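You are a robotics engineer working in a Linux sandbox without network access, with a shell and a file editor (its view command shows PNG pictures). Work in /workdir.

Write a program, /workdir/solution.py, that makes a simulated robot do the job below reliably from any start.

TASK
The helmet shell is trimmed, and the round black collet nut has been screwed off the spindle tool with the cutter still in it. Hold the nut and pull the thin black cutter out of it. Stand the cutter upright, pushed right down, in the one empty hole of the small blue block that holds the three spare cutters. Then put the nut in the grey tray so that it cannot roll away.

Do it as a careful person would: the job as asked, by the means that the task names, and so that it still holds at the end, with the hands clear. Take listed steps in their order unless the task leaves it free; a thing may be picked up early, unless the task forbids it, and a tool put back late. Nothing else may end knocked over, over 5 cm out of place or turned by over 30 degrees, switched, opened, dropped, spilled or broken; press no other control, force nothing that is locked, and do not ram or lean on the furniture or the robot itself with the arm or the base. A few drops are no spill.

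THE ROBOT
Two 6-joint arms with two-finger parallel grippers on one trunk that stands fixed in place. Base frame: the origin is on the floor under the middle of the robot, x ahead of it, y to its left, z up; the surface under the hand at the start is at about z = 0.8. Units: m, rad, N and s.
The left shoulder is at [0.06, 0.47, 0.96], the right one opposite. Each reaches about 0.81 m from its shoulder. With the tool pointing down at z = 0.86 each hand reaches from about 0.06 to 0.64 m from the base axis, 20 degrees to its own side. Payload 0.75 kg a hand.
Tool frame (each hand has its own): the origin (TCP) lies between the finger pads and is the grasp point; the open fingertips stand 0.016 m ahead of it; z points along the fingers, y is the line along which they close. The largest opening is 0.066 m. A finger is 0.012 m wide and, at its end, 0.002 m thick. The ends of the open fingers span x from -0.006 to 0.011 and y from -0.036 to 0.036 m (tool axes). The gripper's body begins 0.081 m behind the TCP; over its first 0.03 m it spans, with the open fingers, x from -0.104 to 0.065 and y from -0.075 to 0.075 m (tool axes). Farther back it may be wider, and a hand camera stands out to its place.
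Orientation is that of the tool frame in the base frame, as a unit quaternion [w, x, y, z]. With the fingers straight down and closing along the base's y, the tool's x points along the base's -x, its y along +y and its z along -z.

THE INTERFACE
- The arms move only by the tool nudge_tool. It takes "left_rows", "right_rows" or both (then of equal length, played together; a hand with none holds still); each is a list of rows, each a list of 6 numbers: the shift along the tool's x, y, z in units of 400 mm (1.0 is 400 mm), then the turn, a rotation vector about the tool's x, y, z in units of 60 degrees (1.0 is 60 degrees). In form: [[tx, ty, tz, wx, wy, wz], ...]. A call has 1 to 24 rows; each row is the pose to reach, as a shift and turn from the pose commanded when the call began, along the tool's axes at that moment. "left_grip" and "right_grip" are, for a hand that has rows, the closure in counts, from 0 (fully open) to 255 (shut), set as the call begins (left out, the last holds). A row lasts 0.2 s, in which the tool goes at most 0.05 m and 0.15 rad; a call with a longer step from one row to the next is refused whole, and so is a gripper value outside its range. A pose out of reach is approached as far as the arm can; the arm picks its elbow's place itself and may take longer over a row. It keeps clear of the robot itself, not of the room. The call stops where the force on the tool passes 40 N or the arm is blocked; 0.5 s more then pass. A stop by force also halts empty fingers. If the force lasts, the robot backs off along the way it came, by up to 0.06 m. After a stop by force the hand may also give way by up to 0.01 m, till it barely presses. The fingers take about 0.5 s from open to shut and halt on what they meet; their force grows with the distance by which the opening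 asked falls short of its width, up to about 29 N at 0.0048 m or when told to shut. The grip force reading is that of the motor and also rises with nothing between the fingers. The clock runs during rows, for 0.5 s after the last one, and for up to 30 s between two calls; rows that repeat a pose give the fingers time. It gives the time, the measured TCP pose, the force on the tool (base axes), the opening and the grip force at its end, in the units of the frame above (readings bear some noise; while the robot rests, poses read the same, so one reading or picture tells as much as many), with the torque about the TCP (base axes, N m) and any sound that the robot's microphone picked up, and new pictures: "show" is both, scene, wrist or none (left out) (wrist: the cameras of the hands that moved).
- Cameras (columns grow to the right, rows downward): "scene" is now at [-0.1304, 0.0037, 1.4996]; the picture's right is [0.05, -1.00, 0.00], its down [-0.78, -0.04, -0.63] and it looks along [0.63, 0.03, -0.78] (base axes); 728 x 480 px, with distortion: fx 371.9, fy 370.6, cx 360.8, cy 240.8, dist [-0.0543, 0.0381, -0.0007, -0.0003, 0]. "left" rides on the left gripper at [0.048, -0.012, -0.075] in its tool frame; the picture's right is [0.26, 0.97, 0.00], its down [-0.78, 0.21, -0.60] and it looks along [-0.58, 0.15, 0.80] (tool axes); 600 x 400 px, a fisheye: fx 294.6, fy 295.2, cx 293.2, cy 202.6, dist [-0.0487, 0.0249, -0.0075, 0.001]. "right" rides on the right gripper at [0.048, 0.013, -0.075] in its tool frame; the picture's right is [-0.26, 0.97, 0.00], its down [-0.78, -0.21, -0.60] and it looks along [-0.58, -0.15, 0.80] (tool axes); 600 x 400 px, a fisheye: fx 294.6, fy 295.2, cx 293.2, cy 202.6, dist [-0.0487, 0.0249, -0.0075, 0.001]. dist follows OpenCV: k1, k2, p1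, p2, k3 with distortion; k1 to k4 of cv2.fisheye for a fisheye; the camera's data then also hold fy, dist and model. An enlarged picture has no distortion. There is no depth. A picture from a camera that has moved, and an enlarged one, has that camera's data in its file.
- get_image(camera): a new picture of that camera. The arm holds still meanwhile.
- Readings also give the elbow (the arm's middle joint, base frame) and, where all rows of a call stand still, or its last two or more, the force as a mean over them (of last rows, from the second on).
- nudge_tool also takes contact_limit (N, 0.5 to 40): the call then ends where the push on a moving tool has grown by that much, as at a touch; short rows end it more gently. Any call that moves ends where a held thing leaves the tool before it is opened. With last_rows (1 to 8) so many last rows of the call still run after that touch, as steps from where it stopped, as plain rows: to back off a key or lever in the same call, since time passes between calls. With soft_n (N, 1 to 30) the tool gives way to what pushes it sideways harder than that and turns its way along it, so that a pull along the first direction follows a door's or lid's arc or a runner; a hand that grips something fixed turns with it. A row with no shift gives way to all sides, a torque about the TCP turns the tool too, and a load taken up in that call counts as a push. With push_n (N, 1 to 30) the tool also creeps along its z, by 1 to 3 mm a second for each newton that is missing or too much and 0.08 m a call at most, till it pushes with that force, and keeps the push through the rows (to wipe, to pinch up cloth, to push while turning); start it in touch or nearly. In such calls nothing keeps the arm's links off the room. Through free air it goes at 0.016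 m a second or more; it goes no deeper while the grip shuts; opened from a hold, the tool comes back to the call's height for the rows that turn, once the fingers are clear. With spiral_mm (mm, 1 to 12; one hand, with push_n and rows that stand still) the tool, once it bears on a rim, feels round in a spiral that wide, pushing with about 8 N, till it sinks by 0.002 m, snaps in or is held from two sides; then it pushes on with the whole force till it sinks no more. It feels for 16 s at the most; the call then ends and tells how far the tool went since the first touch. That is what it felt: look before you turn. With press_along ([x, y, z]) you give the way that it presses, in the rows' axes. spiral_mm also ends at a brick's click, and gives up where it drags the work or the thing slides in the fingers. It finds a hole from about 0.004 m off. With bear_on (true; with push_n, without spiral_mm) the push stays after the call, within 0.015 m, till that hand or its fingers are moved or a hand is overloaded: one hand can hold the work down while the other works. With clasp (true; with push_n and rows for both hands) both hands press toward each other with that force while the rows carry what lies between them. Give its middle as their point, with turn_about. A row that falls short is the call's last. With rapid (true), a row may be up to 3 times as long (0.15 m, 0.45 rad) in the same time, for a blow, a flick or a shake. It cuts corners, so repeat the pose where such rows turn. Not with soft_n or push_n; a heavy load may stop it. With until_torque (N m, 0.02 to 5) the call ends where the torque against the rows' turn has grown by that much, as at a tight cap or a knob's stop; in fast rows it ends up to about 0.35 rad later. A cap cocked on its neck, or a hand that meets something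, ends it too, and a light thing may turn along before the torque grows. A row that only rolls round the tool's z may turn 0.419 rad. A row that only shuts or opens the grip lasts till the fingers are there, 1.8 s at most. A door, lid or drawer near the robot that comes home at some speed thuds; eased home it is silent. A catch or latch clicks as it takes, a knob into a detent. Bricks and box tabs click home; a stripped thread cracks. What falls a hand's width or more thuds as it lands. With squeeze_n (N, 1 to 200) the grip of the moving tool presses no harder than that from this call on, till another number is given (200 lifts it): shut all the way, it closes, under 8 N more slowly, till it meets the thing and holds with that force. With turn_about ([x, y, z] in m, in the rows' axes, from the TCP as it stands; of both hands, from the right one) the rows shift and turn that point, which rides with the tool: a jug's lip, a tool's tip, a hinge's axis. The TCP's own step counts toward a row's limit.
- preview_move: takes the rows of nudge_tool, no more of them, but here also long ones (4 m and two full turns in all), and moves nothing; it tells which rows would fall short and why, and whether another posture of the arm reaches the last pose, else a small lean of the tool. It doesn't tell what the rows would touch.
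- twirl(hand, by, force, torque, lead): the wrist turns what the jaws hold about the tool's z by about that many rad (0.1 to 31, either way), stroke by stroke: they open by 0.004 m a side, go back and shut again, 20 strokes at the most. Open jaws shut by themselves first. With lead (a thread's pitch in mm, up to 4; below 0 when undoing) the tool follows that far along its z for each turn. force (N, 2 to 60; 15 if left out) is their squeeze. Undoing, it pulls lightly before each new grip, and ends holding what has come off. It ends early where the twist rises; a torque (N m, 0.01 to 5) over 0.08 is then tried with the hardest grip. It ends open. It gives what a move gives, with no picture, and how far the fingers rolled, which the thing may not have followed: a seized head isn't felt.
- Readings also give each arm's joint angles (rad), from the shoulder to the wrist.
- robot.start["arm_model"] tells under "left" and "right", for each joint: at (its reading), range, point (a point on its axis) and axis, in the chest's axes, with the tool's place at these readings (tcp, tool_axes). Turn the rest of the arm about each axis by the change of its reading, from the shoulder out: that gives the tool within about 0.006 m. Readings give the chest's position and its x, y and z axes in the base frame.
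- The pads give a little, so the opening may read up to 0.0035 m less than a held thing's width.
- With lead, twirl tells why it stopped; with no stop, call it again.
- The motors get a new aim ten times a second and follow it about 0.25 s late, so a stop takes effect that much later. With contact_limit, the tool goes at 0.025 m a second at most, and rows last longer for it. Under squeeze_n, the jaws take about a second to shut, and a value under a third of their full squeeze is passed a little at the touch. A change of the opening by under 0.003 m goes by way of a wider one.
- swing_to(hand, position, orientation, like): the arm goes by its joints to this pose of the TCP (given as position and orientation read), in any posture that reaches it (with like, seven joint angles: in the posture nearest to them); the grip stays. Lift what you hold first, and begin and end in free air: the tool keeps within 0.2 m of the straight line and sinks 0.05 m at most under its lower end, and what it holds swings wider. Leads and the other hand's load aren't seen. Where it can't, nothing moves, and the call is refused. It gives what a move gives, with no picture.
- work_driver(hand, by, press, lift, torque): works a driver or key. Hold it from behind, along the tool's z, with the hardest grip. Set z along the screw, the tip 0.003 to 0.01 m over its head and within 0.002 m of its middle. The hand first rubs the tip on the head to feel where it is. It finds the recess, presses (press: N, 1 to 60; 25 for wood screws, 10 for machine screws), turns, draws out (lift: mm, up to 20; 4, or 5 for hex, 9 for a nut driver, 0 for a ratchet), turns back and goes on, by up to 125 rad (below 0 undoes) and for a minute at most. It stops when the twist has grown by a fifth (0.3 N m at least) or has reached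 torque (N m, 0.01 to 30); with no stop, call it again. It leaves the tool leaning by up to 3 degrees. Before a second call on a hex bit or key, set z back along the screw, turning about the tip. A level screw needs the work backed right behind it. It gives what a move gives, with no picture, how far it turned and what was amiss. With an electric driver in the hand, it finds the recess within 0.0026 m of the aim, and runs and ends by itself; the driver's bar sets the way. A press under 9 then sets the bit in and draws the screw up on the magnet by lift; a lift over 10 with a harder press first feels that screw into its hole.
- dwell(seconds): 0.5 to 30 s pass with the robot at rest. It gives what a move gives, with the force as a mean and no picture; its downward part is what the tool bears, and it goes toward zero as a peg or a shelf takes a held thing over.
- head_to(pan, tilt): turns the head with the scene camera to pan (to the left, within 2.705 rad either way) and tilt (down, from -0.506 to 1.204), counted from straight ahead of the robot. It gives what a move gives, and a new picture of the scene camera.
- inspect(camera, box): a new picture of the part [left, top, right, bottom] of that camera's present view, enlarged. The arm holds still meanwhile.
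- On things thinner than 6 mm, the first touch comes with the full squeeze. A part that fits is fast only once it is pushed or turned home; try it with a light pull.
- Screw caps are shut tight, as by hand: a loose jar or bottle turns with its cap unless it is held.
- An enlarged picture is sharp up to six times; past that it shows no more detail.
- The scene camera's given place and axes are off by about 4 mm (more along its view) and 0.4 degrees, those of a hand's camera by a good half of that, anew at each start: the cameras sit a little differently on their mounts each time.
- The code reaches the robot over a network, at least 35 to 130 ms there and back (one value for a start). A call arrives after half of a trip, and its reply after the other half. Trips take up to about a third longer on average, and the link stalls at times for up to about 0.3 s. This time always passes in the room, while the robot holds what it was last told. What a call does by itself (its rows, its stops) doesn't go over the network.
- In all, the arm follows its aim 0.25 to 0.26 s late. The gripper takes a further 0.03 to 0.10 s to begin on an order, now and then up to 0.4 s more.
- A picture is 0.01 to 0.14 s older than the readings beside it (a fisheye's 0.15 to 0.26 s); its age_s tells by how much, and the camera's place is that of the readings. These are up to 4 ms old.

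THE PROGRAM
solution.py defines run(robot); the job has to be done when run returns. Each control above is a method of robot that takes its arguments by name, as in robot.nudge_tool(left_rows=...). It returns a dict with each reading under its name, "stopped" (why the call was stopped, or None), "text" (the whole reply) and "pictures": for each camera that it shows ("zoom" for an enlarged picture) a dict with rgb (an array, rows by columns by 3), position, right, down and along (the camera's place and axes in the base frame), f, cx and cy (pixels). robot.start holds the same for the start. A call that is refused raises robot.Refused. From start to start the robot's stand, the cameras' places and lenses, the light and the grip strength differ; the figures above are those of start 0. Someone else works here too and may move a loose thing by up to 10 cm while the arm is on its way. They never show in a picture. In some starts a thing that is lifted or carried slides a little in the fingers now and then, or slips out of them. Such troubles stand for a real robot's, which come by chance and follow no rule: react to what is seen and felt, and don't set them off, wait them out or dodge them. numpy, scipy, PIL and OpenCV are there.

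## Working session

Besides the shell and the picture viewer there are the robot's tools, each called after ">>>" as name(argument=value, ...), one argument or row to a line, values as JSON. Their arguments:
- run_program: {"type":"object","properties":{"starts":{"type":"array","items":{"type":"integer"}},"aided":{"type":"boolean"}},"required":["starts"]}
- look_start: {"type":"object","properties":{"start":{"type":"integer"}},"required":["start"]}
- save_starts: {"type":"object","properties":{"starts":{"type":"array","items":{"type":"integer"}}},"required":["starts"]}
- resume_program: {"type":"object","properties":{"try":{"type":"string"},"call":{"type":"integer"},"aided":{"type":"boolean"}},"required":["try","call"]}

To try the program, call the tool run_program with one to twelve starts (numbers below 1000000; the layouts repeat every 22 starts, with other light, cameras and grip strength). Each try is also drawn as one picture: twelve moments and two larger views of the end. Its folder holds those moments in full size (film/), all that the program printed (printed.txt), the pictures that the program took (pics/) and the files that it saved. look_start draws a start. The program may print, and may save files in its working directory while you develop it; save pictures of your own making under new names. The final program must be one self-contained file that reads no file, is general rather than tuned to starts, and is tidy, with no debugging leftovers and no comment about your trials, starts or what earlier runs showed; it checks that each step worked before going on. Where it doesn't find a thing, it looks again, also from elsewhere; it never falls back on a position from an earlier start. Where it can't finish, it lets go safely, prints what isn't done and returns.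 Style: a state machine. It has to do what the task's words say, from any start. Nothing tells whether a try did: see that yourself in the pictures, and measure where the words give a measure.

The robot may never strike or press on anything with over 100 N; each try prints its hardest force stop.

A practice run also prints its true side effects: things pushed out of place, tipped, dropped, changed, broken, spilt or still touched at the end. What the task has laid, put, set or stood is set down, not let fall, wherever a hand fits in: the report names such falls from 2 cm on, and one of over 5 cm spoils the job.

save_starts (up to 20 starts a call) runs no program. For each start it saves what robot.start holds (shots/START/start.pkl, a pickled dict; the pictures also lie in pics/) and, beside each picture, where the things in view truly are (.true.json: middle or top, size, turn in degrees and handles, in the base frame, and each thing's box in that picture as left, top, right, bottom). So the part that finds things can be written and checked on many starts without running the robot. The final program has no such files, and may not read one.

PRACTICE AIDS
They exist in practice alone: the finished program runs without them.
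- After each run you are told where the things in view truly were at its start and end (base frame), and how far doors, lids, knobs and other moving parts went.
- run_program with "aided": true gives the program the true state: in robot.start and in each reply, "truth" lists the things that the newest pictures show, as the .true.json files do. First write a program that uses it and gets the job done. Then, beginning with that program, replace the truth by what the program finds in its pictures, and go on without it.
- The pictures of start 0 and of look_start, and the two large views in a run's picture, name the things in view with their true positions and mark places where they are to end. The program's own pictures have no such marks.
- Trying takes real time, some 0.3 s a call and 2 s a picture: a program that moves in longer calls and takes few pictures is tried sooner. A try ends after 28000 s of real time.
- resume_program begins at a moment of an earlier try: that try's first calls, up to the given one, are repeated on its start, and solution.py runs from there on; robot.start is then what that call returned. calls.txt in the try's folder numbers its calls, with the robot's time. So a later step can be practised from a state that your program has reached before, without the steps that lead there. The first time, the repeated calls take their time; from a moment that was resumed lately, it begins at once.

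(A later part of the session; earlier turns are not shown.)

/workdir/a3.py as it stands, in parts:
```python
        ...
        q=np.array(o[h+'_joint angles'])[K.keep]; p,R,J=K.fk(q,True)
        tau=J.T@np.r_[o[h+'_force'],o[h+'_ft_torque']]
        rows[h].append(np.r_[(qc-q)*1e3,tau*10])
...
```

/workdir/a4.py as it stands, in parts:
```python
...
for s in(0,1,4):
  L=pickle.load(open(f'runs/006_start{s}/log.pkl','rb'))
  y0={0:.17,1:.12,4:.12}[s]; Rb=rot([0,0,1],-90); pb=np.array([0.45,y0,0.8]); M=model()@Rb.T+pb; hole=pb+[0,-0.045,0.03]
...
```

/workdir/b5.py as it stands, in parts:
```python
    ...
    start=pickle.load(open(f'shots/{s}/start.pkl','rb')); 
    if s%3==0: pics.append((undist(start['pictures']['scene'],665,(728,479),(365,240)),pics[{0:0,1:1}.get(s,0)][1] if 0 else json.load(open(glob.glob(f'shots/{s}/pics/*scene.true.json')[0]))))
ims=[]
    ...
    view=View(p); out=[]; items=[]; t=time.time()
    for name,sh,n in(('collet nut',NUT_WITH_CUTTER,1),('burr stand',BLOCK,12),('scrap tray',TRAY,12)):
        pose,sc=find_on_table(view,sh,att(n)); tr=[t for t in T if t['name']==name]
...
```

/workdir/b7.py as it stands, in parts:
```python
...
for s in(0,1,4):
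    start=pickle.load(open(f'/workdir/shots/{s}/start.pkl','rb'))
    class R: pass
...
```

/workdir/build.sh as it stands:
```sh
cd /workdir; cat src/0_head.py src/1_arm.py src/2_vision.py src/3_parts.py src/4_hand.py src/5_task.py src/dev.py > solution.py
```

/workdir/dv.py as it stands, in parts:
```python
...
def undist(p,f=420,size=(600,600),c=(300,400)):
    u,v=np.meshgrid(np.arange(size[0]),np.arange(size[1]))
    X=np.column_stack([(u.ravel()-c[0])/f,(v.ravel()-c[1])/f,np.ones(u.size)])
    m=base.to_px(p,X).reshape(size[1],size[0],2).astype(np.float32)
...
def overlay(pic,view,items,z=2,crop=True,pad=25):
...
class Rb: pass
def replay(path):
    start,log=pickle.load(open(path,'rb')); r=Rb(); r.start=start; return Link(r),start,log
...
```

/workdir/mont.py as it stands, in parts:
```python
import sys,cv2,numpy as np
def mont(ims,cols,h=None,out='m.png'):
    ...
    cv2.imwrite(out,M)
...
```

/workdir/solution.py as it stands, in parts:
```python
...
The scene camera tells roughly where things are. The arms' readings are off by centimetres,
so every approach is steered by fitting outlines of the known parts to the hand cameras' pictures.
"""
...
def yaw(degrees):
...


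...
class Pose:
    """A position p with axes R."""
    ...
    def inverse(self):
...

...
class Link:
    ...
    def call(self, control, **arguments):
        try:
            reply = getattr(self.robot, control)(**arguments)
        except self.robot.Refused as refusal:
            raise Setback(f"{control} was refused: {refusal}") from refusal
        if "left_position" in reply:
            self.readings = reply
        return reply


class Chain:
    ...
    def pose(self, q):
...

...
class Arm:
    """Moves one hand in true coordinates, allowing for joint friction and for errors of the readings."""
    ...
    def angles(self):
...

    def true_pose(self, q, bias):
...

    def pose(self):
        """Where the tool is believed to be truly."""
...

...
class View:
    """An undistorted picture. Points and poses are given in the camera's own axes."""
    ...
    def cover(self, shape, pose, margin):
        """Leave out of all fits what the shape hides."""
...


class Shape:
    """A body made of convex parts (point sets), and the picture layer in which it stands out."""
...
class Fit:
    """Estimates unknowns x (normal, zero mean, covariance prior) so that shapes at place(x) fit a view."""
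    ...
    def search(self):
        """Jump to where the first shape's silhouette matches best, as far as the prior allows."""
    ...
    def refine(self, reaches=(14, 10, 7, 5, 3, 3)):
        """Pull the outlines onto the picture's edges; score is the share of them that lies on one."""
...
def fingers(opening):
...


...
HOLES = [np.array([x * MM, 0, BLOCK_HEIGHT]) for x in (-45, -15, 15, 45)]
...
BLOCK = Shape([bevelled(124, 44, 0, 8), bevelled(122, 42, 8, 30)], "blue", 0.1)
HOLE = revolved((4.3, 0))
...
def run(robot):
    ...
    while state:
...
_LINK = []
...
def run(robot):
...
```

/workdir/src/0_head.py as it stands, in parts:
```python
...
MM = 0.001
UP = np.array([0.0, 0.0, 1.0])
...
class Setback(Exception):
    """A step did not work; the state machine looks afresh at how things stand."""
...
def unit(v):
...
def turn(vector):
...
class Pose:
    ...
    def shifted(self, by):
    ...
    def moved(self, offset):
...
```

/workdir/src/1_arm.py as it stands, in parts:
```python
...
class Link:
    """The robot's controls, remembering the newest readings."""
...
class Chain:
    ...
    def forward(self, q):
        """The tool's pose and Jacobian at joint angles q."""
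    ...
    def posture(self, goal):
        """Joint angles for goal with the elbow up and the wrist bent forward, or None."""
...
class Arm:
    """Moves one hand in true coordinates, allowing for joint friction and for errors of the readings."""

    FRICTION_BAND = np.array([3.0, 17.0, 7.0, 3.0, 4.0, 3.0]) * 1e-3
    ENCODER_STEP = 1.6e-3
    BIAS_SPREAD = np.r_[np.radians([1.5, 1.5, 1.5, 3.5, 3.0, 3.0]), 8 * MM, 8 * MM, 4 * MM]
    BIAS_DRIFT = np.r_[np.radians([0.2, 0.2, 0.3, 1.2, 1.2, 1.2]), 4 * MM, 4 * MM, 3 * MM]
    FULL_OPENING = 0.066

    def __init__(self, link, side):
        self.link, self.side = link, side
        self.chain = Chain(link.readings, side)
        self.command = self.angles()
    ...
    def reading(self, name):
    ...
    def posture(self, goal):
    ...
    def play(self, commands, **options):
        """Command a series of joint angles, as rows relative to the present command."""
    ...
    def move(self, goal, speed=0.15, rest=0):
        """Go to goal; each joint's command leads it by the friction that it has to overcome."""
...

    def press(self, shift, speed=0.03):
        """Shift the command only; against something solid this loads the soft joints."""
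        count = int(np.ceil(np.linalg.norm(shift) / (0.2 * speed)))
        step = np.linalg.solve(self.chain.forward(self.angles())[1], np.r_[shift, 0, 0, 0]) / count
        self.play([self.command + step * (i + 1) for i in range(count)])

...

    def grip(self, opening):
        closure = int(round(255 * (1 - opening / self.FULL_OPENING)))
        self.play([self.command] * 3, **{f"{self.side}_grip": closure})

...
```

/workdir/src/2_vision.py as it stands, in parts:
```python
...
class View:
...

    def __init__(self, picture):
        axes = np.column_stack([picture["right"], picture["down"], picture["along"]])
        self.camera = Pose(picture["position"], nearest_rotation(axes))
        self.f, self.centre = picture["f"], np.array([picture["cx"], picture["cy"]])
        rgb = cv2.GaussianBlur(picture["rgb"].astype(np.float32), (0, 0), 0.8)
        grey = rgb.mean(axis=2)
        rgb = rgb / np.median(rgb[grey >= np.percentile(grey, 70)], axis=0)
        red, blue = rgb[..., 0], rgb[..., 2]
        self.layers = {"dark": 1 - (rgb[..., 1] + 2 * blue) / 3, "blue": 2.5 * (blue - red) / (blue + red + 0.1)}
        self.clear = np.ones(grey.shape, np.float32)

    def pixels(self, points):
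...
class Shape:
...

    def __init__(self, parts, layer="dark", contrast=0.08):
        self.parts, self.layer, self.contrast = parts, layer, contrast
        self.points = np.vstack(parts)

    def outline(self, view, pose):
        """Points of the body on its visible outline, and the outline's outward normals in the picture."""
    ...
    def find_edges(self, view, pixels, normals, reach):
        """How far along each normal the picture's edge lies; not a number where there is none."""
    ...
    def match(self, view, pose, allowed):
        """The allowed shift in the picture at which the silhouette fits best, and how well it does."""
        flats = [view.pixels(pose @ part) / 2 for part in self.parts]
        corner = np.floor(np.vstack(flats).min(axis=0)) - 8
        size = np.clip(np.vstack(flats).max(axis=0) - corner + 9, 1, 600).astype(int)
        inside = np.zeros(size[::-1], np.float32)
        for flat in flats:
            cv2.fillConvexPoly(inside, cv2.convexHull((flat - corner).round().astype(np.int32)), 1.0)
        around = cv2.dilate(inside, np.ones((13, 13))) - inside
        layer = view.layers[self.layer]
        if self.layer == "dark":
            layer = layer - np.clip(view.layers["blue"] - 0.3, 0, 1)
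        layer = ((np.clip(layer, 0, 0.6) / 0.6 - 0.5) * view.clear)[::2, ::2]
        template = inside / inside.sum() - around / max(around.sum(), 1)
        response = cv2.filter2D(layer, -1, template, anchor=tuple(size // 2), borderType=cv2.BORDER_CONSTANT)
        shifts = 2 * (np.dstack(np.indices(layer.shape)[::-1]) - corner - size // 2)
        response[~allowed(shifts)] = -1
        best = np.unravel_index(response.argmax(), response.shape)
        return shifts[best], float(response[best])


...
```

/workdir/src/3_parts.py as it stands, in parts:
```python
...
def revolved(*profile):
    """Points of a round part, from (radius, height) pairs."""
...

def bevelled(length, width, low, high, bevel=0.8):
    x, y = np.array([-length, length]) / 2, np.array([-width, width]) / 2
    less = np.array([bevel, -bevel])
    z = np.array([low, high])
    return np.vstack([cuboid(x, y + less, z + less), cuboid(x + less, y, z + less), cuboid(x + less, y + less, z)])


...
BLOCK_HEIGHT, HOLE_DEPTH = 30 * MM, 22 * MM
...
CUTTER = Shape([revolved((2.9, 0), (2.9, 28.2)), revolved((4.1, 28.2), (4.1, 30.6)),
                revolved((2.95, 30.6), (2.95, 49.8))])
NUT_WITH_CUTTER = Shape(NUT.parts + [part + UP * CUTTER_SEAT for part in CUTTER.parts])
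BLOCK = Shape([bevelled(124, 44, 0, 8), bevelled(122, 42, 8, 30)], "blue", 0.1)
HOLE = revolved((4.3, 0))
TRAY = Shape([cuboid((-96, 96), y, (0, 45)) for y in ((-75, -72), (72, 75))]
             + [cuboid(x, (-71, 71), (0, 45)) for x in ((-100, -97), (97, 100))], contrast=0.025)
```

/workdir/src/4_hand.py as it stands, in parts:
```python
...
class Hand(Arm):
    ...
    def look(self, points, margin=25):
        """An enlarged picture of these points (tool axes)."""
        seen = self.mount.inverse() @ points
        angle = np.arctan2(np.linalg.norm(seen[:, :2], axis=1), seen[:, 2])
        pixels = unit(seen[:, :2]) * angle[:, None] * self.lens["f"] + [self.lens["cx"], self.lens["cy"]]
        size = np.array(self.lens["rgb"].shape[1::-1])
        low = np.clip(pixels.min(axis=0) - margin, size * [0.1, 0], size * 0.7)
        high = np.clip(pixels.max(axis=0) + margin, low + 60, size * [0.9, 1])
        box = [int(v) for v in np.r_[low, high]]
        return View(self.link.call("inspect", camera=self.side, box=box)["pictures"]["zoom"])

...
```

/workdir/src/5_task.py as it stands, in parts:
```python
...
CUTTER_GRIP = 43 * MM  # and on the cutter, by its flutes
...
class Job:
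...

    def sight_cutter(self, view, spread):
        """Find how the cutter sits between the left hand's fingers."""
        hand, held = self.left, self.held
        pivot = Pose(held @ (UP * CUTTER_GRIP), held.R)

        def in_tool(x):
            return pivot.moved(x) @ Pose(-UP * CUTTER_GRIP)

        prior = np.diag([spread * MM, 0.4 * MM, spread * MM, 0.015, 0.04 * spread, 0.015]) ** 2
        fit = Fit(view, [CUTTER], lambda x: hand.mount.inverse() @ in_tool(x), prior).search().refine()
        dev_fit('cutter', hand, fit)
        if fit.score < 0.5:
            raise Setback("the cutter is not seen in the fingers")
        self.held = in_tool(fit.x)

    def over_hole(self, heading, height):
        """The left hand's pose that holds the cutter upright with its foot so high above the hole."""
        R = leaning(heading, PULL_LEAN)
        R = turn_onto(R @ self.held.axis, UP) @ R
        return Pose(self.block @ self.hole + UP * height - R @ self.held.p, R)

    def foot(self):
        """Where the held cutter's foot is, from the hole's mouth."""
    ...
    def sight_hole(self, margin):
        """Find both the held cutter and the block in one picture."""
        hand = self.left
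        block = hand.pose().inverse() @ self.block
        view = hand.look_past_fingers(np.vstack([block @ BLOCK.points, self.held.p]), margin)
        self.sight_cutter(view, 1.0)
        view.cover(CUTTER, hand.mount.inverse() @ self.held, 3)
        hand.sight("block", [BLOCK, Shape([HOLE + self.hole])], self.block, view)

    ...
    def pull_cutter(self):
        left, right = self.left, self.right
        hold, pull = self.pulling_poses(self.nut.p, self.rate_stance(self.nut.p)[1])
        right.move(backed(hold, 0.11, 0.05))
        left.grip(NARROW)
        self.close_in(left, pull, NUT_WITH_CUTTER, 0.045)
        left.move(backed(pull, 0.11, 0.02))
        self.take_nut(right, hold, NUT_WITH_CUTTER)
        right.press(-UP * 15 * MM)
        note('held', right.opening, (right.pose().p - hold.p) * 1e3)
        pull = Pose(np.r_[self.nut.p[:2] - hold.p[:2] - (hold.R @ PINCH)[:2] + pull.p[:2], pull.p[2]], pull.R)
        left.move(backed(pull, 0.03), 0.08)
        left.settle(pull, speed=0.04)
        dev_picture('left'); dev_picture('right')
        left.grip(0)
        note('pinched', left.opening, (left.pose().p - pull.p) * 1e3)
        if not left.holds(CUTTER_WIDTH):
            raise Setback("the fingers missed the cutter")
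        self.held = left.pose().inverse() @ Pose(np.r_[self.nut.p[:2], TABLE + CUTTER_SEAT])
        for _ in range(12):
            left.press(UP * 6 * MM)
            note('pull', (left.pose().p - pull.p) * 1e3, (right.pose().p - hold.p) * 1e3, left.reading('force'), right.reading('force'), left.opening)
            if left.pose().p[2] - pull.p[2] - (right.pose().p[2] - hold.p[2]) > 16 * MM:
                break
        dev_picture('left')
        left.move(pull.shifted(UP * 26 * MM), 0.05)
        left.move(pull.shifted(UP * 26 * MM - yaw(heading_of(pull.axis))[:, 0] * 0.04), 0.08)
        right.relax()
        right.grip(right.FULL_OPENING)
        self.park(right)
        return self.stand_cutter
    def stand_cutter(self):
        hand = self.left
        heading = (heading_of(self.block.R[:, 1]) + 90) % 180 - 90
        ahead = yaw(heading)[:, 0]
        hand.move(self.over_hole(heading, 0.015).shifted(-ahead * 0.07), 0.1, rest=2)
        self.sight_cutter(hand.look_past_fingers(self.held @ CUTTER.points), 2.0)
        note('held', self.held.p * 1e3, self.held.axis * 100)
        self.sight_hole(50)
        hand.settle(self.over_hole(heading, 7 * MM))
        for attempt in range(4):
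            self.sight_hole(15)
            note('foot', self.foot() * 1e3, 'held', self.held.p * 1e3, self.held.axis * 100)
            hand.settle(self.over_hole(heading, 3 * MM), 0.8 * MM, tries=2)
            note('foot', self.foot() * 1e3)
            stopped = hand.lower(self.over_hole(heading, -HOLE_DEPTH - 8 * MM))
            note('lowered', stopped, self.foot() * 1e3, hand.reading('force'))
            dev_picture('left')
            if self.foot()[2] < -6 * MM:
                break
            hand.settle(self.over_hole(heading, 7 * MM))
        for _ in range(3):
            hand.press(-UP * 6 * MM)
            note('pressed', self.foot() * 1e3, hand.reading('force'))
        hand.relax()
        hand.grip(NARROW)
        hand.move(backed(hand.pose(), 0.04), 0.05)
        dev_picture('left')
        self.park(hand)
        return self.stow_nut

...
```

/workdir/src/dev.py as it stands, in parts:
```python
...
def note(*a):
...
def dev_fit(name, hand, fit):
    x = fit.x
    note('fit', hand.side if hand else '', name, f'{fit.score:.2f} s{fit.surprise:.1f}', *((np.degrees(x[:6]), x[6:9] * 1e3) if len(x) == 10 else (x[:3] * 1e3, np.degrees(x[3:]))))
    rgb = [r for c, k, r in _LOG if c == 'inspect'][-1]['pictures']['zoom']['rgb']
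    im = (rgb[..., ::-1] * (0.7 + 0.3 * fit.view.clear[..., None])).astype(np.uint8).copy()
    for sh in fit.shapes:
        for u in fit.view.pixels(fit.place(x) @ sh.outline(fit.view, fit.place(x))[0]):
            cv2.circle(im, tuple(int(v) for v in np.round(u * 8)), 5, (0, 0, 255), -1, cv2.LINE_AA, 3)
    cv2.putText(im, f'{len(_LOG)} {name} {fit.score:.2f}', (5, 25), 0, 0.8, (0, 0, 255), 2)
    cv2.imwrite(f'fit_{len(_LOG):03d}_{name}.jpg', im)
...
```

View /workdir/m.png

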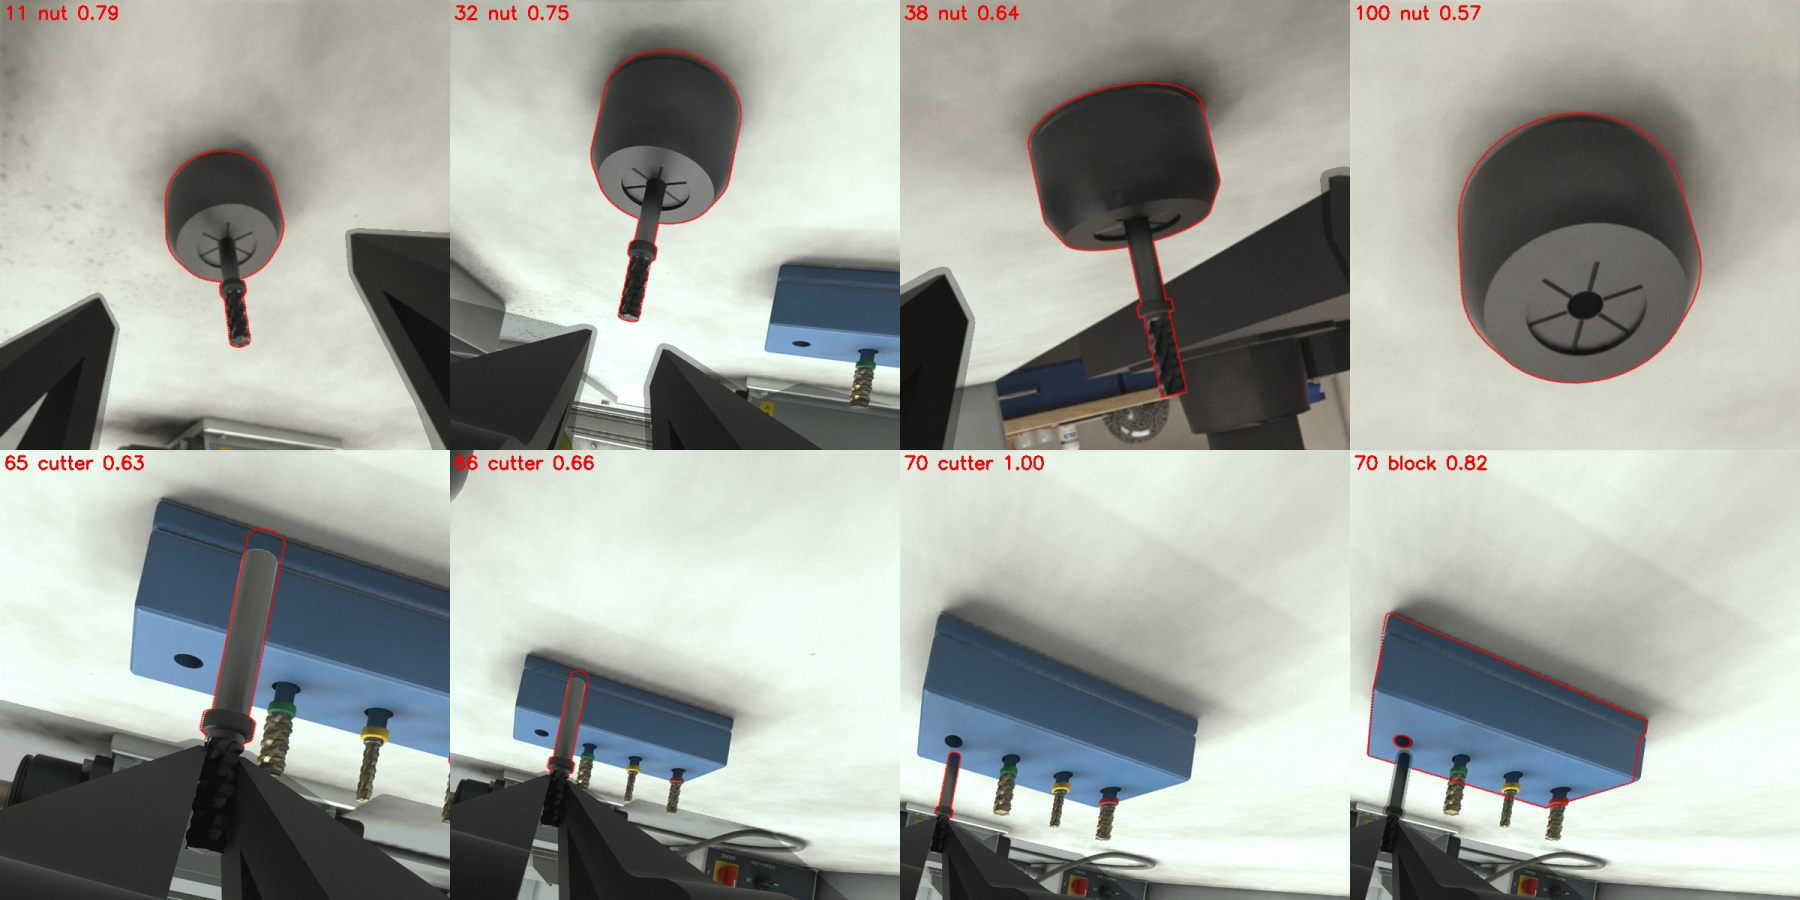

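```bash
cd /workdir && cat > rp.py <<'EOF'
"""replay a logged run through the present solution.py (vision only)"""
import os,sys,pickle,shutil
run_dir=sys.argv[1]; src=open('/workdir/solution.py').read()
start,log=pickle.load(open(f'/workdir/runs/{run_dir}/log.pkl','rb'))
shutil.rmtree('/tmp/w',ignore_errors=True); os.makedirs('/tmp/w'); os.chdir('/tmp/w'); exec(src)
class Replay:
    class Refused(Exception): pass
    def __init__(s): s.start=start; s.i=0; s.last=start
    def __getattr__(s,name):
        def call(**k):
            if name=='inspect':
                while log[s.i][0]!='inspect':
                    if 'left_position' in log[s.i][2]: s.last=log[s.i][2]
                    s.i+=1
                s.i+=1; _LINK[0].readings=s.last; return log[s.i-1][2]
            if s.i<len(log) and log[s.i][0]!='inspect':
                s.i+=1
                if 'left_position' in log[s.i-1][2]: s.last=log[s.i-1][2]
            return s.last
        return call
if len(sys.argv)>2: exec(sys.argv[2])
_pickle=type('P',(),{'dump':staticmethod(lambda *a:None)})
run(Replay())
print(open('notes.txt').read())
EOF
cat > b8.py <<'EOF'
from dv import *
from scipy.optimize import least_squares
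# joint fit of the block's sizes to close views
link,start,log=replay('runs/010_start0/log.pkl'); a=Arm(link,'left'); D=[]
for i,(c,kw,r) in enumerate(log):
    if 'left_position' in r: link.readings=r
    if i in(65,69):
        p=r['pictures']['zoom']; view=View(p); mount=a.pose().inverse()@view.camera; q=a.angles(); blk=Pose([0.45,0.17,0.8],yaw(90))
        place=lambda x,q=q,mount=mount:(a.true_pose(q,x)@mount).inverse()@blk
        view.cover(fingers(0.005),mount.inverse(),12)
        F=Fit(view,[BLOCK,Shape([HOLE+HOLES[0]])],place,np.diag(a.BIAS_SPREAD**2)).search().refine((30,20,14,10,7,5,3,3)); print(F.score,np.degrees(F.x[:6]),F.x[6:]*1e3)
        D.append(overlay(p,view,[(s,F.place(F.x)) for s in F.shapes],3))
mont(D,2,700)
EOF
python3 b8.py
```

```text
0.8109090909090909 [ 0.17  0.34  0.43 -3.77 -0.26  1.66] [-1.8   4.6  -1.83]
0.8174386920980926 [ 0.03  0.25  0.07 -2.9  -0.14  0.97] [-0.92  2.45 -1.23]
```

View /workdir/m.png

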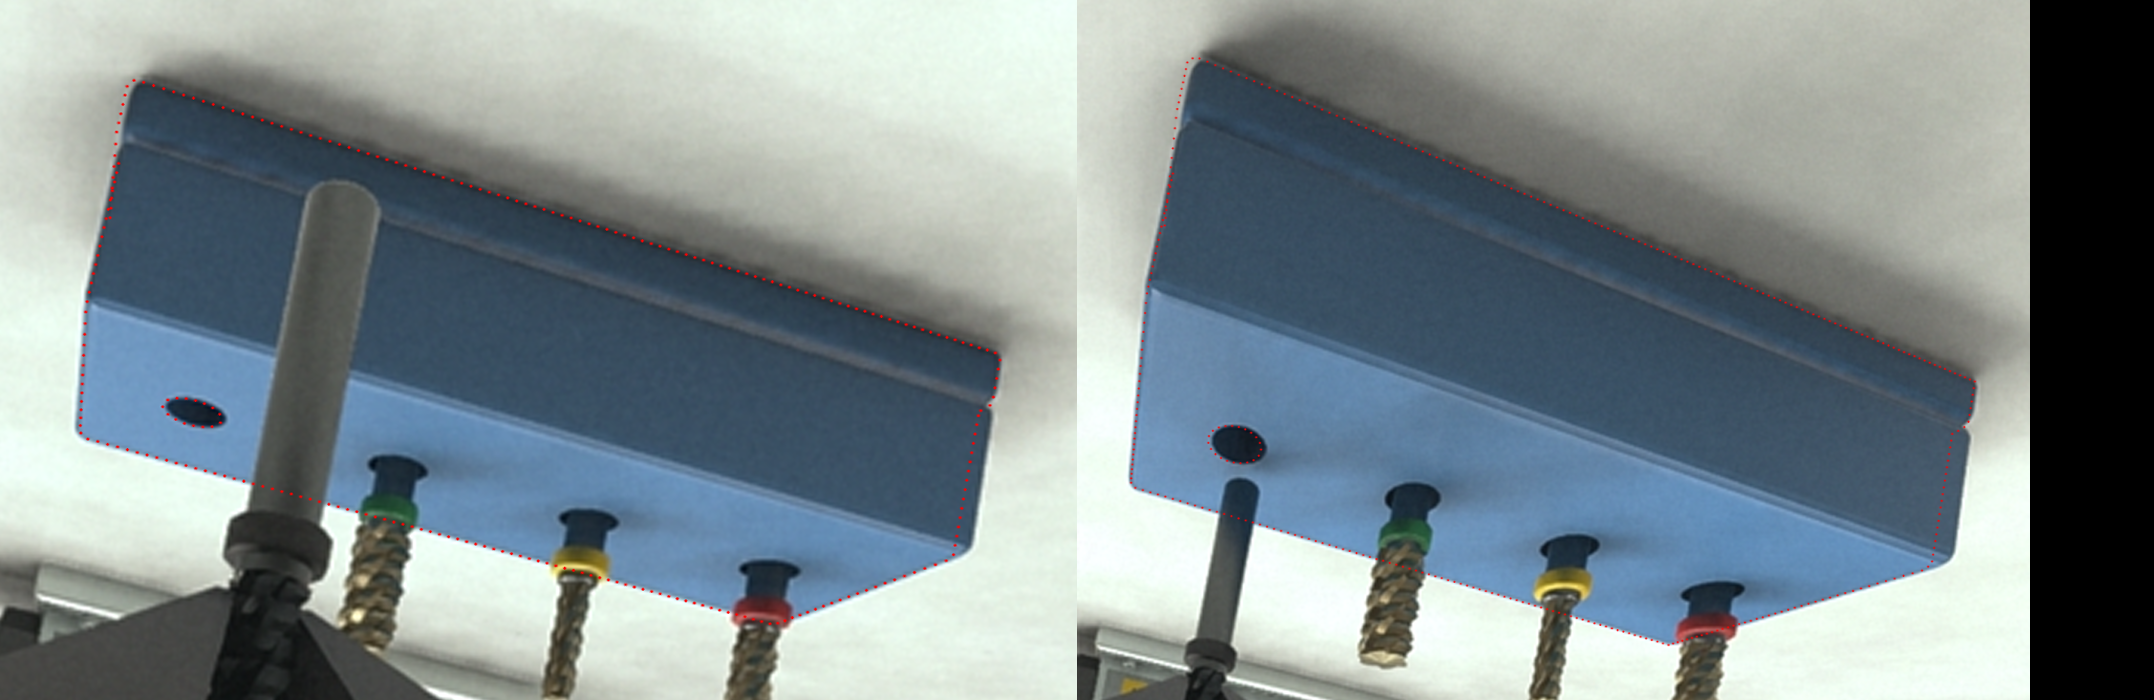

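```bash
cd /workdir && cat > b8.py <<'EOF'
from dv import *
from scipy.optimize import least_squares
names='b0 l w b1 z0 hr hx'.split()
def parts(v): return [bevelled(124,44,0,8,v[0]),bevelled(v[1],v[2],v[4],30,v[3])],[revolved((v[5],0))+[v[6]*MM,0,0.03]]
v0=np.array([1.5,124,44,0.9,8,4.3,-45]); v=v0.copy(); D=[]
def add(p,a,blk,op):
    view=View(p); mount=a.pose().inverse()@view.camera; q=a.angles()
    place=lambda x:(a.true_pose(q,x)@mount).inverse()@blk
    view.cover(fingers(op),mount.inverse(),14); B,H=parts(v)
    F=Fit(view,[Shape(B,'blue',0.1),Shape(H)],place,np.diag(a.BIAS_SPREAD**2)).search().refine((30,20,14,10,7,5,3,3))
    print(round(F.score,2),end=' ')
    if F.score>0.75: D.append((p,view,F))
link,start,log=replay('runs/010_start0/log.pkl'); a=Arm(link,'left')
for i,(c,kw,r) in enumerate(log):
    if 'left_position' in r: link.readings=r
    if i in(65,69): add(r['pictures']['zoom'],a,Pose([0.45,0.17,0.8],yaw(90)),0.005)
for s in(0,1,4):
    L=pickle.load(open(f'runs/006_start{s}/log.pkl','rb')); r=Rb(); r.start=pickle.load(open(f'shots/{s}/start.pkl','rb')); link=Link(r); a=Arm(link,'left')
    y0=[t for t in json.load(open(glob.glob(f'shots/{s}/pics/*scene.true.json')[0])) if t['name']=='burr stand'][0]['centre'][1] if 0 else {0:.17,1:.12,4:.12}[s]
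    for n,k,o in L:
        if 'left_position' in o: link.readings=o
        if 'left' in o.get('pictures',{}): add(undist(o['pictures']['left'],420,(800,600),(400,400)),a,Pose([0.45,y0,0.8],yaw(90)),a.opening)
def sd(view,pose,P,Q):
    out=[]
    for part in P:
        flat=view.pixels(pose@part); o=cv2.convexHull(flat.astype(np.float32),returnPoints=False)[:,0]; e=np.roll(flat[o],-1,0)-flat[o]; n=unit(e[:,::-1]*[1,-1]); out.append((Q@n.T-(n*flat[o]).sum(1)).max(1))
    return np.min(out,0)
for it in range(2):
    E=[]
    for p,view,F in D:
        B,H=parts(v); F.shapes=[Shape(B,'blue',0.1),Shape(H)]; F.refine((5,3,3)); pose=F.place(F.x); e=[]
        for sh in F.shapes:
            P,n=sh.outline(view,pose); px=view.pixels(pose@P); m=sh.find_edges(view,px,n,4); e.append((px+n*m[:,None])[np.isfinite(m)])
        E.append(e)
    N=len(D); K=len(v)
    def res(z):
        B,H=parts(z[:K]); r=[(z[:K]-v0)/1]
        for i,(p,view,F) in enumerate(D):
            x=z[K+10*i:K+9+10*i]*Arm.BIAS_SPREAD; b=z[K+9+10*i]; pose=F.place(x)
            r+=[0.6*np.arcsinh(sd(view,pose,B,E[i][0])-b),np.arcsinh(sd(view,pose,H,E[i][1])),z[K+10*i:K+9+10*i]*0.5,[b/0.4]]
        return np.concatenate(r)
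    z=np.r_[v,np.concatenate([np.r_[F.x/Arm.BIAS_SPREAD,0] for _,_,F in D])]
    r0=res(z); S=np.zeros((len(r0),len(z)),bool); S[:,:K]=1; k=K
    for i in range(N):
        n=len(E[i][0])+len(E[i][1])+10; S[k:k+n,K+10*i:K+10+10*i]=1; k+=n
    o=least_squares(res,z,jac_sparsity=S,max_nfev=20); v=o.x[:K]
    for i,(p,view,F) in enumerate(D): F.x=o.x[K+10*i:K+9+10*i]*Arm.BIAS_SPREAD
    print('\n',N,o.cost,dict(zip(names,v.round(2).tolist())),o.x[K+9::10])
EOF
python3 b8.py
```

```text
0.91 0.93 0.99 0.84 0.82 0.85 0.81 0.96 0.97 0.95 0.86 0.86 1.0 0.91 0.86 0.89 0.85 0.96 0.97 0.88 0.82 0.9 1.0 0.92 0.86 0.89 0.83 0.98 0.98 0.95 0.79 0.34 
 31 312.04973905601275 {'b0': 1.56, 'l': 124.2, 'w': 43.62, 'b1': 1.52, 'z0': 7.63, 'hr': 4.21, 'hx': -45.3} [-0.18 -0.23 -0.16 -0.05  0.02 -0.24 -0.09 -0.26 -0.29 -0.48  0.51 -0.2  -0.32 -0.24 -0.24 -0.14 -0.12 -0.36 -0.37 -0.73 -0.53 -0.27 -0.18 -0.05  0.16 -0.22  0.16 -0.26 -0.21 -0.41 -0.11]

 31 316.36573375451894 {'b0': 1.56, 'l': 124.2, 'w': 43.61, 'b1': 1.52, 'z0': 7.81, 'hr': 4.21, 'hx': -45.31} [-0.18 -0.22 -0.15 -0.06  0.03 -0.23 -0.08 -0.24 -0.27 -0.45  0.43 -0.16 -0.31 -0.24 -0.25 -0.13 -0.13 -0.35 -0.35 -0.7  -0.83 -0.26 -0.17 -0.04  0.14 -0.22  0.17 -0.26 -0.19 -0.39 -0.02]
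```

```bash
cd /workdir && cat > b9.py <<'EOF'
from dv import *
for path in ('runs/010_start0','runs/009_start1','runs/009_start4'):
  for side in('left','right'):
    link,start,log=replay(path+'/log.pkl'); a=Arm(link,side); cmd=a.pose(); L=[];T=[]
    for c,kw,r in log:
        if 'left_position' in r: link.readings=r
        if side+'_rows' in kw:
            rw=np.array(kw[side+'_rows'][-1]); cmd=cmd@Pose(rw[:3]*0.4,turn(rw[3:]*np.radians(60))); q=a.angles(); J=a.chain.forward(q)[1]
            L.append(a.chain.posture(cmd)-q); T.append(J.T@np.r_[a.reading('force'),a.reading('ft_torque')])
    L=np.diff(L,axis=0);T=np.diff(T,axis=0)
    print(path,side,'K',-(L*T).sum(0)/(L*L).sum(0),'corr',np.array([np.corrcoef(L[:,j],T[:,j])[0,1] for j in range(6)]))
EOF
python3 b9.py
```

```text
runs/010_start0 left K [-142.15  146.13  398.49   31.6   180.4     0.05] corr [ 0.42 -0.87 -0.9  -0.29 -0.64 -0.01]
runs/010_start0 right K [ 99.51 102.53 463.68  32.34 220.22   1.82] corr [-0.14 -0.49 -0.86 -0.32 -0.27 -0.12]
runs/009_start1 left K [ 40.46  98.13 407.84  -9.71  28.45   3.74] corr [-0.07 -0.73 -0.89  0.06 -0.06 -0.24]
runs/009_start1 right K [152.03  83.96 395.97  -5.63  39.72  -0.78] corr [-0.24 -0.76 -0.9   0.03 -0.08  0.05]
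runs/009_start4 left K [ 30.93  73.98 450.71 -12.85  12.59  -1.28] corr [-0.04 -0.59 -0.85  0.08 -0.03  0.11]
runs/009_start4 right K [ -8.61  72.68 401.32  18.83 129.62  -1.81] corr [ 0.02 -0.72 -0.88 -0.11 -0.24  0.15]
```

```bash
cd /workdir && cat > b9.py <<'EOF'
from dv import *
path='runs/010_start0'
for side,rng in(('left',list(range(47,54))+list(range(79,89))),('right',range(40,54))):
    link,start,log=replay(path+'/log.pkl'); a=Arm(link,side); cmd=a.pose()
    for i,(c,kw,r) in enumerate(log):
        if 'left_position' in r: link.readings=r
        if side+'_rows' in kw:
            rw=np.array(kw[side+'_rows'][-1]); cmd=cmd@Pose(rw[:3]*0.4,turn(rw[3:]*np.radians(60))); q=a.angles(); J=a.chain.forward(q)[1]
            if i in rng: print(side,i,'q',(q*1e3).round(),'lead',((a.chain.posture(cmd)-q)*1e3).round(),'tau',-J.T@np.r_[a.reading('force'),a.reading('ft_torque')])
EOF
python3 b9.py
```

```text
left 47 q [ 1169.   372.  2051. -1562.   541.  2122.] lead [ 2. 13. -9.  5. -4. -3.] tau [ 1.39  0.69 -3.58 -0.73 -1.05  0.04]
left 48 q [ 1169.   372.  2047. -1541.   541.  2098.] lead [  2.  -2.  -7.  14.  -4. -13.] tau [ 1.47 -1.18 -1.94 -0.39 -0.34 -0.03]
left 49 q [ 1169.   370.  2042. -1515.   541.  2068.] lead [  2. -15.  -4.  18.  -3. -18.] tau [ 0.78 -3.39 -1.25 -0.31  0.44 -0.14]
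left 50 q [ 1169.   367.  2042. -1484.   541.  2035.] lead [  2. -27.  -7.  16.  -2. -19.] tau [ 0.54 -5.32 -1.87 -0.43  0.77 -0.09]
left 51 q [ 1169.   349.  2040. -1452.   541.  1991.] lead [  2. -24.  -7.  14.  -0.  -9.] tau [-0.69 -3.94 -1.69 -0.34  1.17  0.05]
left 52 q [ 1169.   330.  2039. -1412.   541.  1948.] lead [  2. -20.  -9.   3.   2.  -1.] tau [-0.22 -4.07 -3.12 -0.68  0.51  0.01]
left 53 q [ 1169.   318.  2035. -1384.   541.  1915.] lead [  1. -23.  -9.   5.   5.  -3.] tau [-0.48 -4.48 -3.19 -0.67  0.86  0.05]
left 79 q [  955.   497.  1785. -1140.   698.  1840.] lead [ 0. 14.  6. -2.  5. -3.] tau [-0.18  2.78  2.54  0.57  0.47 -0.06]
left 80 q [  955.   504.  1780. -1140.   700.  1840.] lead [ -1.  15.  -1. -10.  -8.   7.] tau [ 1.23  1.16 -3.06 -0.69 -1.96 -0.04]
left 81 q [  953.   508.  1784. -1166.   688.  1855.] lead [-0. 18. 10.  7. -1.  3.] tau [-1.79  5.02  5.02  1.2   0.69  0.07]
left 82 q [  955.   508.  1785. -1173.   695.  1874.] lead [-1. 28. 10. 14. -0. -5.] tau [-0.24  6.25  3.87  1.   -0.11 -0.05]
left 84 q [  955.   511.  1785. -1189.   695.  1888.] lead [-1. 38. 12. 13. -6.  3.] tau [-0.09  7.99  4.57  1.26 -0.66  0.01]
left 85 q [  956.   515.  1785. -1211.   693.  1915.] lead [ -2.  47.  15.  18. -10.  -2.] tau [-0.64  9.73  5.61  1.51 -1.08 -0.01]
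left 86 q [  956.   518.  1787. -1230.   691.  1934.] lead [ -2.  57.  15.  19. -13.   1.] tau [-0.93 11.72  6.7   1.87 -1.32  0.03]
left 87 q [  956.   518.  1787. -1227.   691.  1920.] lead [-1. -5.  2.  1. -1.  6.] tau [ 0.12 -0.22  0.55  0.23  0.18  0.  ]
left 88 q [  956.   517.  1787. -1227.   691.  1934.] lead [-1. -4.  2.  1. -1. -8.] tau [-0.36  0.1   1.31  0.22  0.73 -0.06]
right 40 q [  796.   986.  1037.  1073.  1159. -1805.] lead [-2.  3. 18.  6. -3. -8.] tau [-0.75  1.64  0.65 -0.45 -0.17 -0.04]
right 41 q [  796.   986.  1040.  1077.  1159. -1808.] lead [-2.  3. 15.  2. -3. -5.] tau [ 0.74  3.11  2.89 -0.94  1.26  0.06]
right 42 q [  794.   990.  1040.  1093.  1159. -1824.] lead [ -0.  28.  11.  -4. -15. -13.] tau [-2.16  6.33 -0.13 -0.57 -4.33 -0.02]
```

```bash
cd /workdir && python3 - <<'EOF'
def sub(f,a,b):
    s=open(f).read(); assert a in s,(f,a); open(f,'w').write(s.replace(a,b))
v='src/2_vision.py'
sub(v,'''        self.f, self.centre = picture["f"], np.array([picture["cx"], picture["cy"]])
        rgb = cv2.GaussianBlur(picture["rgb"].astype(np.float32), (0, 0), 0.8)
        grey = rgb.mean(axis=2)
        rgb = rgb / np.median(rgb[grey >= np.percentile(grey, 70)], axis=0)
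        red, blue = rgb[..., 0], rgb[..., 2]
        self.layers = {"dark": 1 - (rgb[..., 1] + 2 * blue) / 3, "blue": 2.5 * (blue - red) / (blue + red + 0.1)}
''','''        scale = min(1.0, finest / picture["f"])
        self.f, self.centre = picture["f"] * scale, (np.array([picture["cx"], picture["cy"]]) + 0.5) * scale - 0.5
        rgb = cv2.resize(picture["rgb"].astype(np.float32), None, fx=scale, fy=scale, interpolation=cv2.INTER_AREA)
        rgb = cv2.GaussianBlur(rgb, (0, 0), 0.7)
        grey = rgb.mean(axis=2)
        rgb = rgb / np.median(rgb[grey >= np.percentile(grey, 70)], axis=0)
        dark, blue = 1 - rgb.mean(axis=2), 2.5 * (rgb[..., 2] - rgb[..., 0])
        self.layers = {"dark": dark, "blue": blue, "black": dark - 0.7 * blue.clip(0)}
''')
sub(v,'def __init__(self, picture):','def __init__(self, picture, finest=np.inf):')
sub(v,'''        layer = view.layers[self.layer]
        if self.layer == "dark":
            layer = layer - np.clip(view.layers["blue"] - 0.3, 0, 1)
        layer = ((np.clip(layer, 0, 0.6) / 0.6 - 0.5) * view.clear)[::2, ::2]
''','''        layer = ((np.clip(view.layers[self.layer], 0, 0.6) / 0.6 - 0.5) * view.clear)[::2, ::2]
''')
sub(v,'layer="dark", contrast=0.08','layer="black", contrast=0.06')
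p='src/3_parts.py'
sub(p,'bevel=0.8','bevel=1.5')
sub(p,'bevelled(122, 42, 8, 30)], "blue", 0.1)','bevelled(124, 44, 8, 30)], "blue", 0.1)')
sub(p,'revolved((4.3, 0))','revolved((4.2, 0))')
sub(p,'(97, 100))], contrast=0.025)','(97, 100))], "dark", 0.025)')
a='src/1_arm.py'
s=open(a).read(); i=s.index('    def press('); j=s.index('    def grip(')
s=s[:i]+'''    def push(self, force):
        """Load the soft joints so that the hand bears on what it touches with this force (less their friction)."""
        q = self.angles()
        goal = q + self.chain.forward(q)[1][:3].T @ force / self.STIFFNESS
        self.play(np.linspace(self.command, goal, 5)[1:])

    def relax(self):
        self.push(np.zeros(3))

'''+s[j:]
s=s.replace("    ENCODER_STEP =","    STIFFNESS = np.array([400.0, 170.0, 400.0, 100.0, 150.0, 100.0])  # N m / rad\n    ENCODER_STEP =")
open(a,'w').write(s)
h='src/4_hand.py'
sub(h,'box=box)["pictures"]["zoom"])','box=box)["pictures"]["zoom"], finest=520)')
t='src/5_task.py'
sub(t,'right.press(-UP * 15 * MM)','right.push(-UP * 14)')
sub(t,'''        for _ in range(12):
            left.press(UP * 6 * MM)
''','''        self.held_cov = np.diag([1 * MM, 0.5 * MM, 1 * MM, 0.015, 0.02, 0.015]) ** 2
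        for rise in range(15, 70, 10):
            left.move(pull.shifted(UP * rise * MM), 0.03)
''')
sub(t,'> 16 * MM:','> 12 * MM:')
sub(t,'''        for _ in range(3):
            hand.press(-UP * 6 * MM)
            note('pressed', self.foot() * 1e3, hand.reading('force'))
''','''        hand.push(-UP * 14)
        note('pressed', self.foot() * 1e3, hand.reading('force'))
''')
sub(t,'-HOLE_DEPTH - 8 * MM','-HOLE_DEPTH')
s=open(t).read(); i=s.index('    def sight_cutter('); j=s.index('    def over_hole(')
s=s[:i]+'''    def sight_cutter(self, view):
        """Find how the cutter sits between the left hand's fingers: as before, or else slid along the pads."""
        hand = self.left
        pivot = Pose(self.held @ (UP * CUTTER_GRIP), self.held.R)

        def in_tool(x):
            return pivot.moved(x) @ Pose(-UP * CUTTER_GRIP)

        fits = [Fit(view, [CUTTER], lambda x: hand.mount.inverse() @ in_tool(x), self.held_cov + np.diag(spread) ** 2)
                for spread in ([0.2 * MM, 0.1 * MM, 0.2 * MM, 0.003, 0.005, 0.003], [3 * MM, 0.3 * MM, 3 * MM, 0.01, 0.15, 0.01])]
        firm, slid = fits[0].refine((5, 4, 3, 3)), fits[1].search().refine((20, 14, 10, 7, 5, 3, 3))
        dev_fit('cutterslid', hand, slid)
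        dev_fit('cutterfirm', hand, firm)
        fit = firm if firm.score > slid.score - 0.05 and firm.surprise < 4 else slid
        if fit.score < 0.6:
            raise Setback("the cutter is not seen in the fingers")
        self.held, self.held_cov = in_tool(fit.x), fit.cov

'''+s[j:]
s=s.replace('self.sight_cutter(view, 1.0)','self.sight_cutter(view)').replace('CUTTER.points), 2.0)','CUTTER.points))')
open(t,'w').write(s)
d='src/dev.py'
sub(d,"    im = (rgb","    rgb = cv2.resize(rgb, fit.view.clear.shape[::-1], interpolation=cv2.INTER_AREA)\n    im = (rgb")
EOF
sh build.sh; python3 rp.py 010_start0 | grep -v '\] p[iu]'; python3 b5.py | cut -c1-100 | head -8; python3 mont.py 4 450 /tmp/w/fit*cutterfirm* /tmp/w/fit*block* /tmp/w/fit*cutterslid*
```

```text
Traceback (most recent call last):
  File "<string>", line 954, in run
  File "<string>", line 917, in run
  File "<string>", line 905, in stow_nut
  File "<string>", line 741, in take_nut
  File "<string>", line 735, in close_in
  File "<string>", line 637, in sight
Setback: the nut is not where it was seen

[2] fit left tips 0.98 s1.1 [-0.3  1.1  2.5] []
[4] fit right tips 0.97 s0.7 [ 1.2 -0.2 -1.3] []
[6] survey 0.989 0.927 0.971 [468.5   4.2 800. ] [ 68.7 -16.7 -14.7 -24.4] [448.7 129.5 830. ]
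[6] fetch right [340.  70. 800.] (0.02, -25) ([468.3   4.1 822.5] h49 l22) ([339.9  69.8 822.5] h63 l22)
[9] fit right nut 0.89 s1.7 [ 1.5  0.2 -0.2 -3.5 -0.8 -2. ] [-1.6  5.5 -0.1]
[11] fit right nut 0.86 s0.6 [ 0.  -0.1  0.1  0.   0.   0.2] [0.4 0.6 0.4]
[30] fit left nut 0.95 s0.5 [ 0.1 -0.1  0.2 -1.3 -0.2 -0.7] [ 0.1  2.  -0.1]
[32] fit left nut 0.83 s0.5 [-0.  -0.  -0.   0.1 -0.3 -0.3] [ 1.5  0.1 -0. ]
[36] fit right nut 0.95 s0.7 [ 0.1  0.   0.1 -0.6 -0.3  0.4] [ 2.2 -1.4  0.5]
[38] fit right nut 0.76 s0.5 [-0.  -0.   0.1  0.1  0.   0.1] [-0.2 -0.7  0.3]
[43] held 0.041 [ 0.7  1.3 -0.4]
[64] fit left cutterslid 0.51 s3.0 [6.6 1.  1.4] [-0.7 -5.9  0.8]
[64] fit left cutterfirm 0.77 s2.8 [-0.2  1.4 -0.6] [-0.2 -0.4  0.3]
[64] held [35.1 -0.2 35.7] [-75.3   0.3 -65.8]
[65] fit left cutterslid 0.52 s2.4 [ 5.5 -0.1  4.5] [-0.1 -1.8  0.2]
[65] fit left cutterfirm 0.97 s2.1 [-0.3  0.   0.5] [-0.2 -1.8  0.2]
[65] fit left block 0.93 s1.5 [ 0.   0.2  0.  -0.6  0.7  1. ] [-3.3  1.  -0.3]
[69] fit left cutterslid 0.65 s2.4 [ 5.2 -0.2  2.8] [ 0.4  2.7 -0.5]
[69] fit left cutterfirm 1.00 s0.7 [ 0.  -0.  -0.1] [ 0.1  0.  -0.1]
[69] fit left block 0.95 s0.3 [ 0.  -0.   0.  -0.1 -0.1  0. ] [ 0.1  0.1 -0.1]
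[69] foot [5.3 2.5 3.8] held [34.  -0.1 37.1] [-73.2   0.1 -68.1]
[71] foot [ 2.5 -1.2  3. ]
[80] lowered False [  1.3  -1.2 -21.8] [-8.6, 10.8, 5.1]
[82] pressed [  3.4  -2.  -22.6] [0.0, -0.1, 12.1]
[89] stow right ([343.2  70.3 822.5] h62 l22) ([ 445.6 -183.7  825.5] h7 l22)
[93] fit right nut 0.00 s0.0 [ 0.  0. -0.  0.  0.  0.] [-0. -0. -0.]

 nut 1.00 [-1.7  4.1] -0.0 tand 0.99 [-1.3  4.5] 89.9 tray 0.92 [-4.2  6.2] 90.0 0.4
 nut 1.00 [-7.6 -0.8] -0.5 tand 1.00 [-8.2 -0.8] 90.1 tray 0.92 [-8.8  1.7] 90.0 0.4
 nut 1.00 [-5.4 -2.4] 0.0 tand 1.00 [-5.4 -1.9] 90.0 tray 0.90 [-6.4 -1.4] 90.0 0.4
 nut 1.00 [ 6.6 -0.5] -0.1 tand 1.00 [5.3 0.9] 90.5 tray 0.88 [ 5.5 -0.6] 90.3 0.4
 nut 1.00 [-1.4  4.4] -0.1 tand 0.99 [-1.1  4.9] 90.1 tray 0.80 [-3.9  6.6] 90.0 0.4
 nut 1.00 [2.1 1.8] -0.3 tand 0.97 [1.7 1.4] 90.5 tray 0.87 [0.6 4.6] 90.0 0.4
 nut 1.00 [0.7 9.6] -0.2 tand 0.97 [ 0.3 13. ] 90.4 tray 0.85 [-1.1 11.1] 90.3 0.4
 nut 1.00 [ 3.8 -4. ] 0.5 tand 0.99 [ 2.4 -4. ] 90.6 tray 0.73 [ 3.3 -3.3] 90.6 0.4
```

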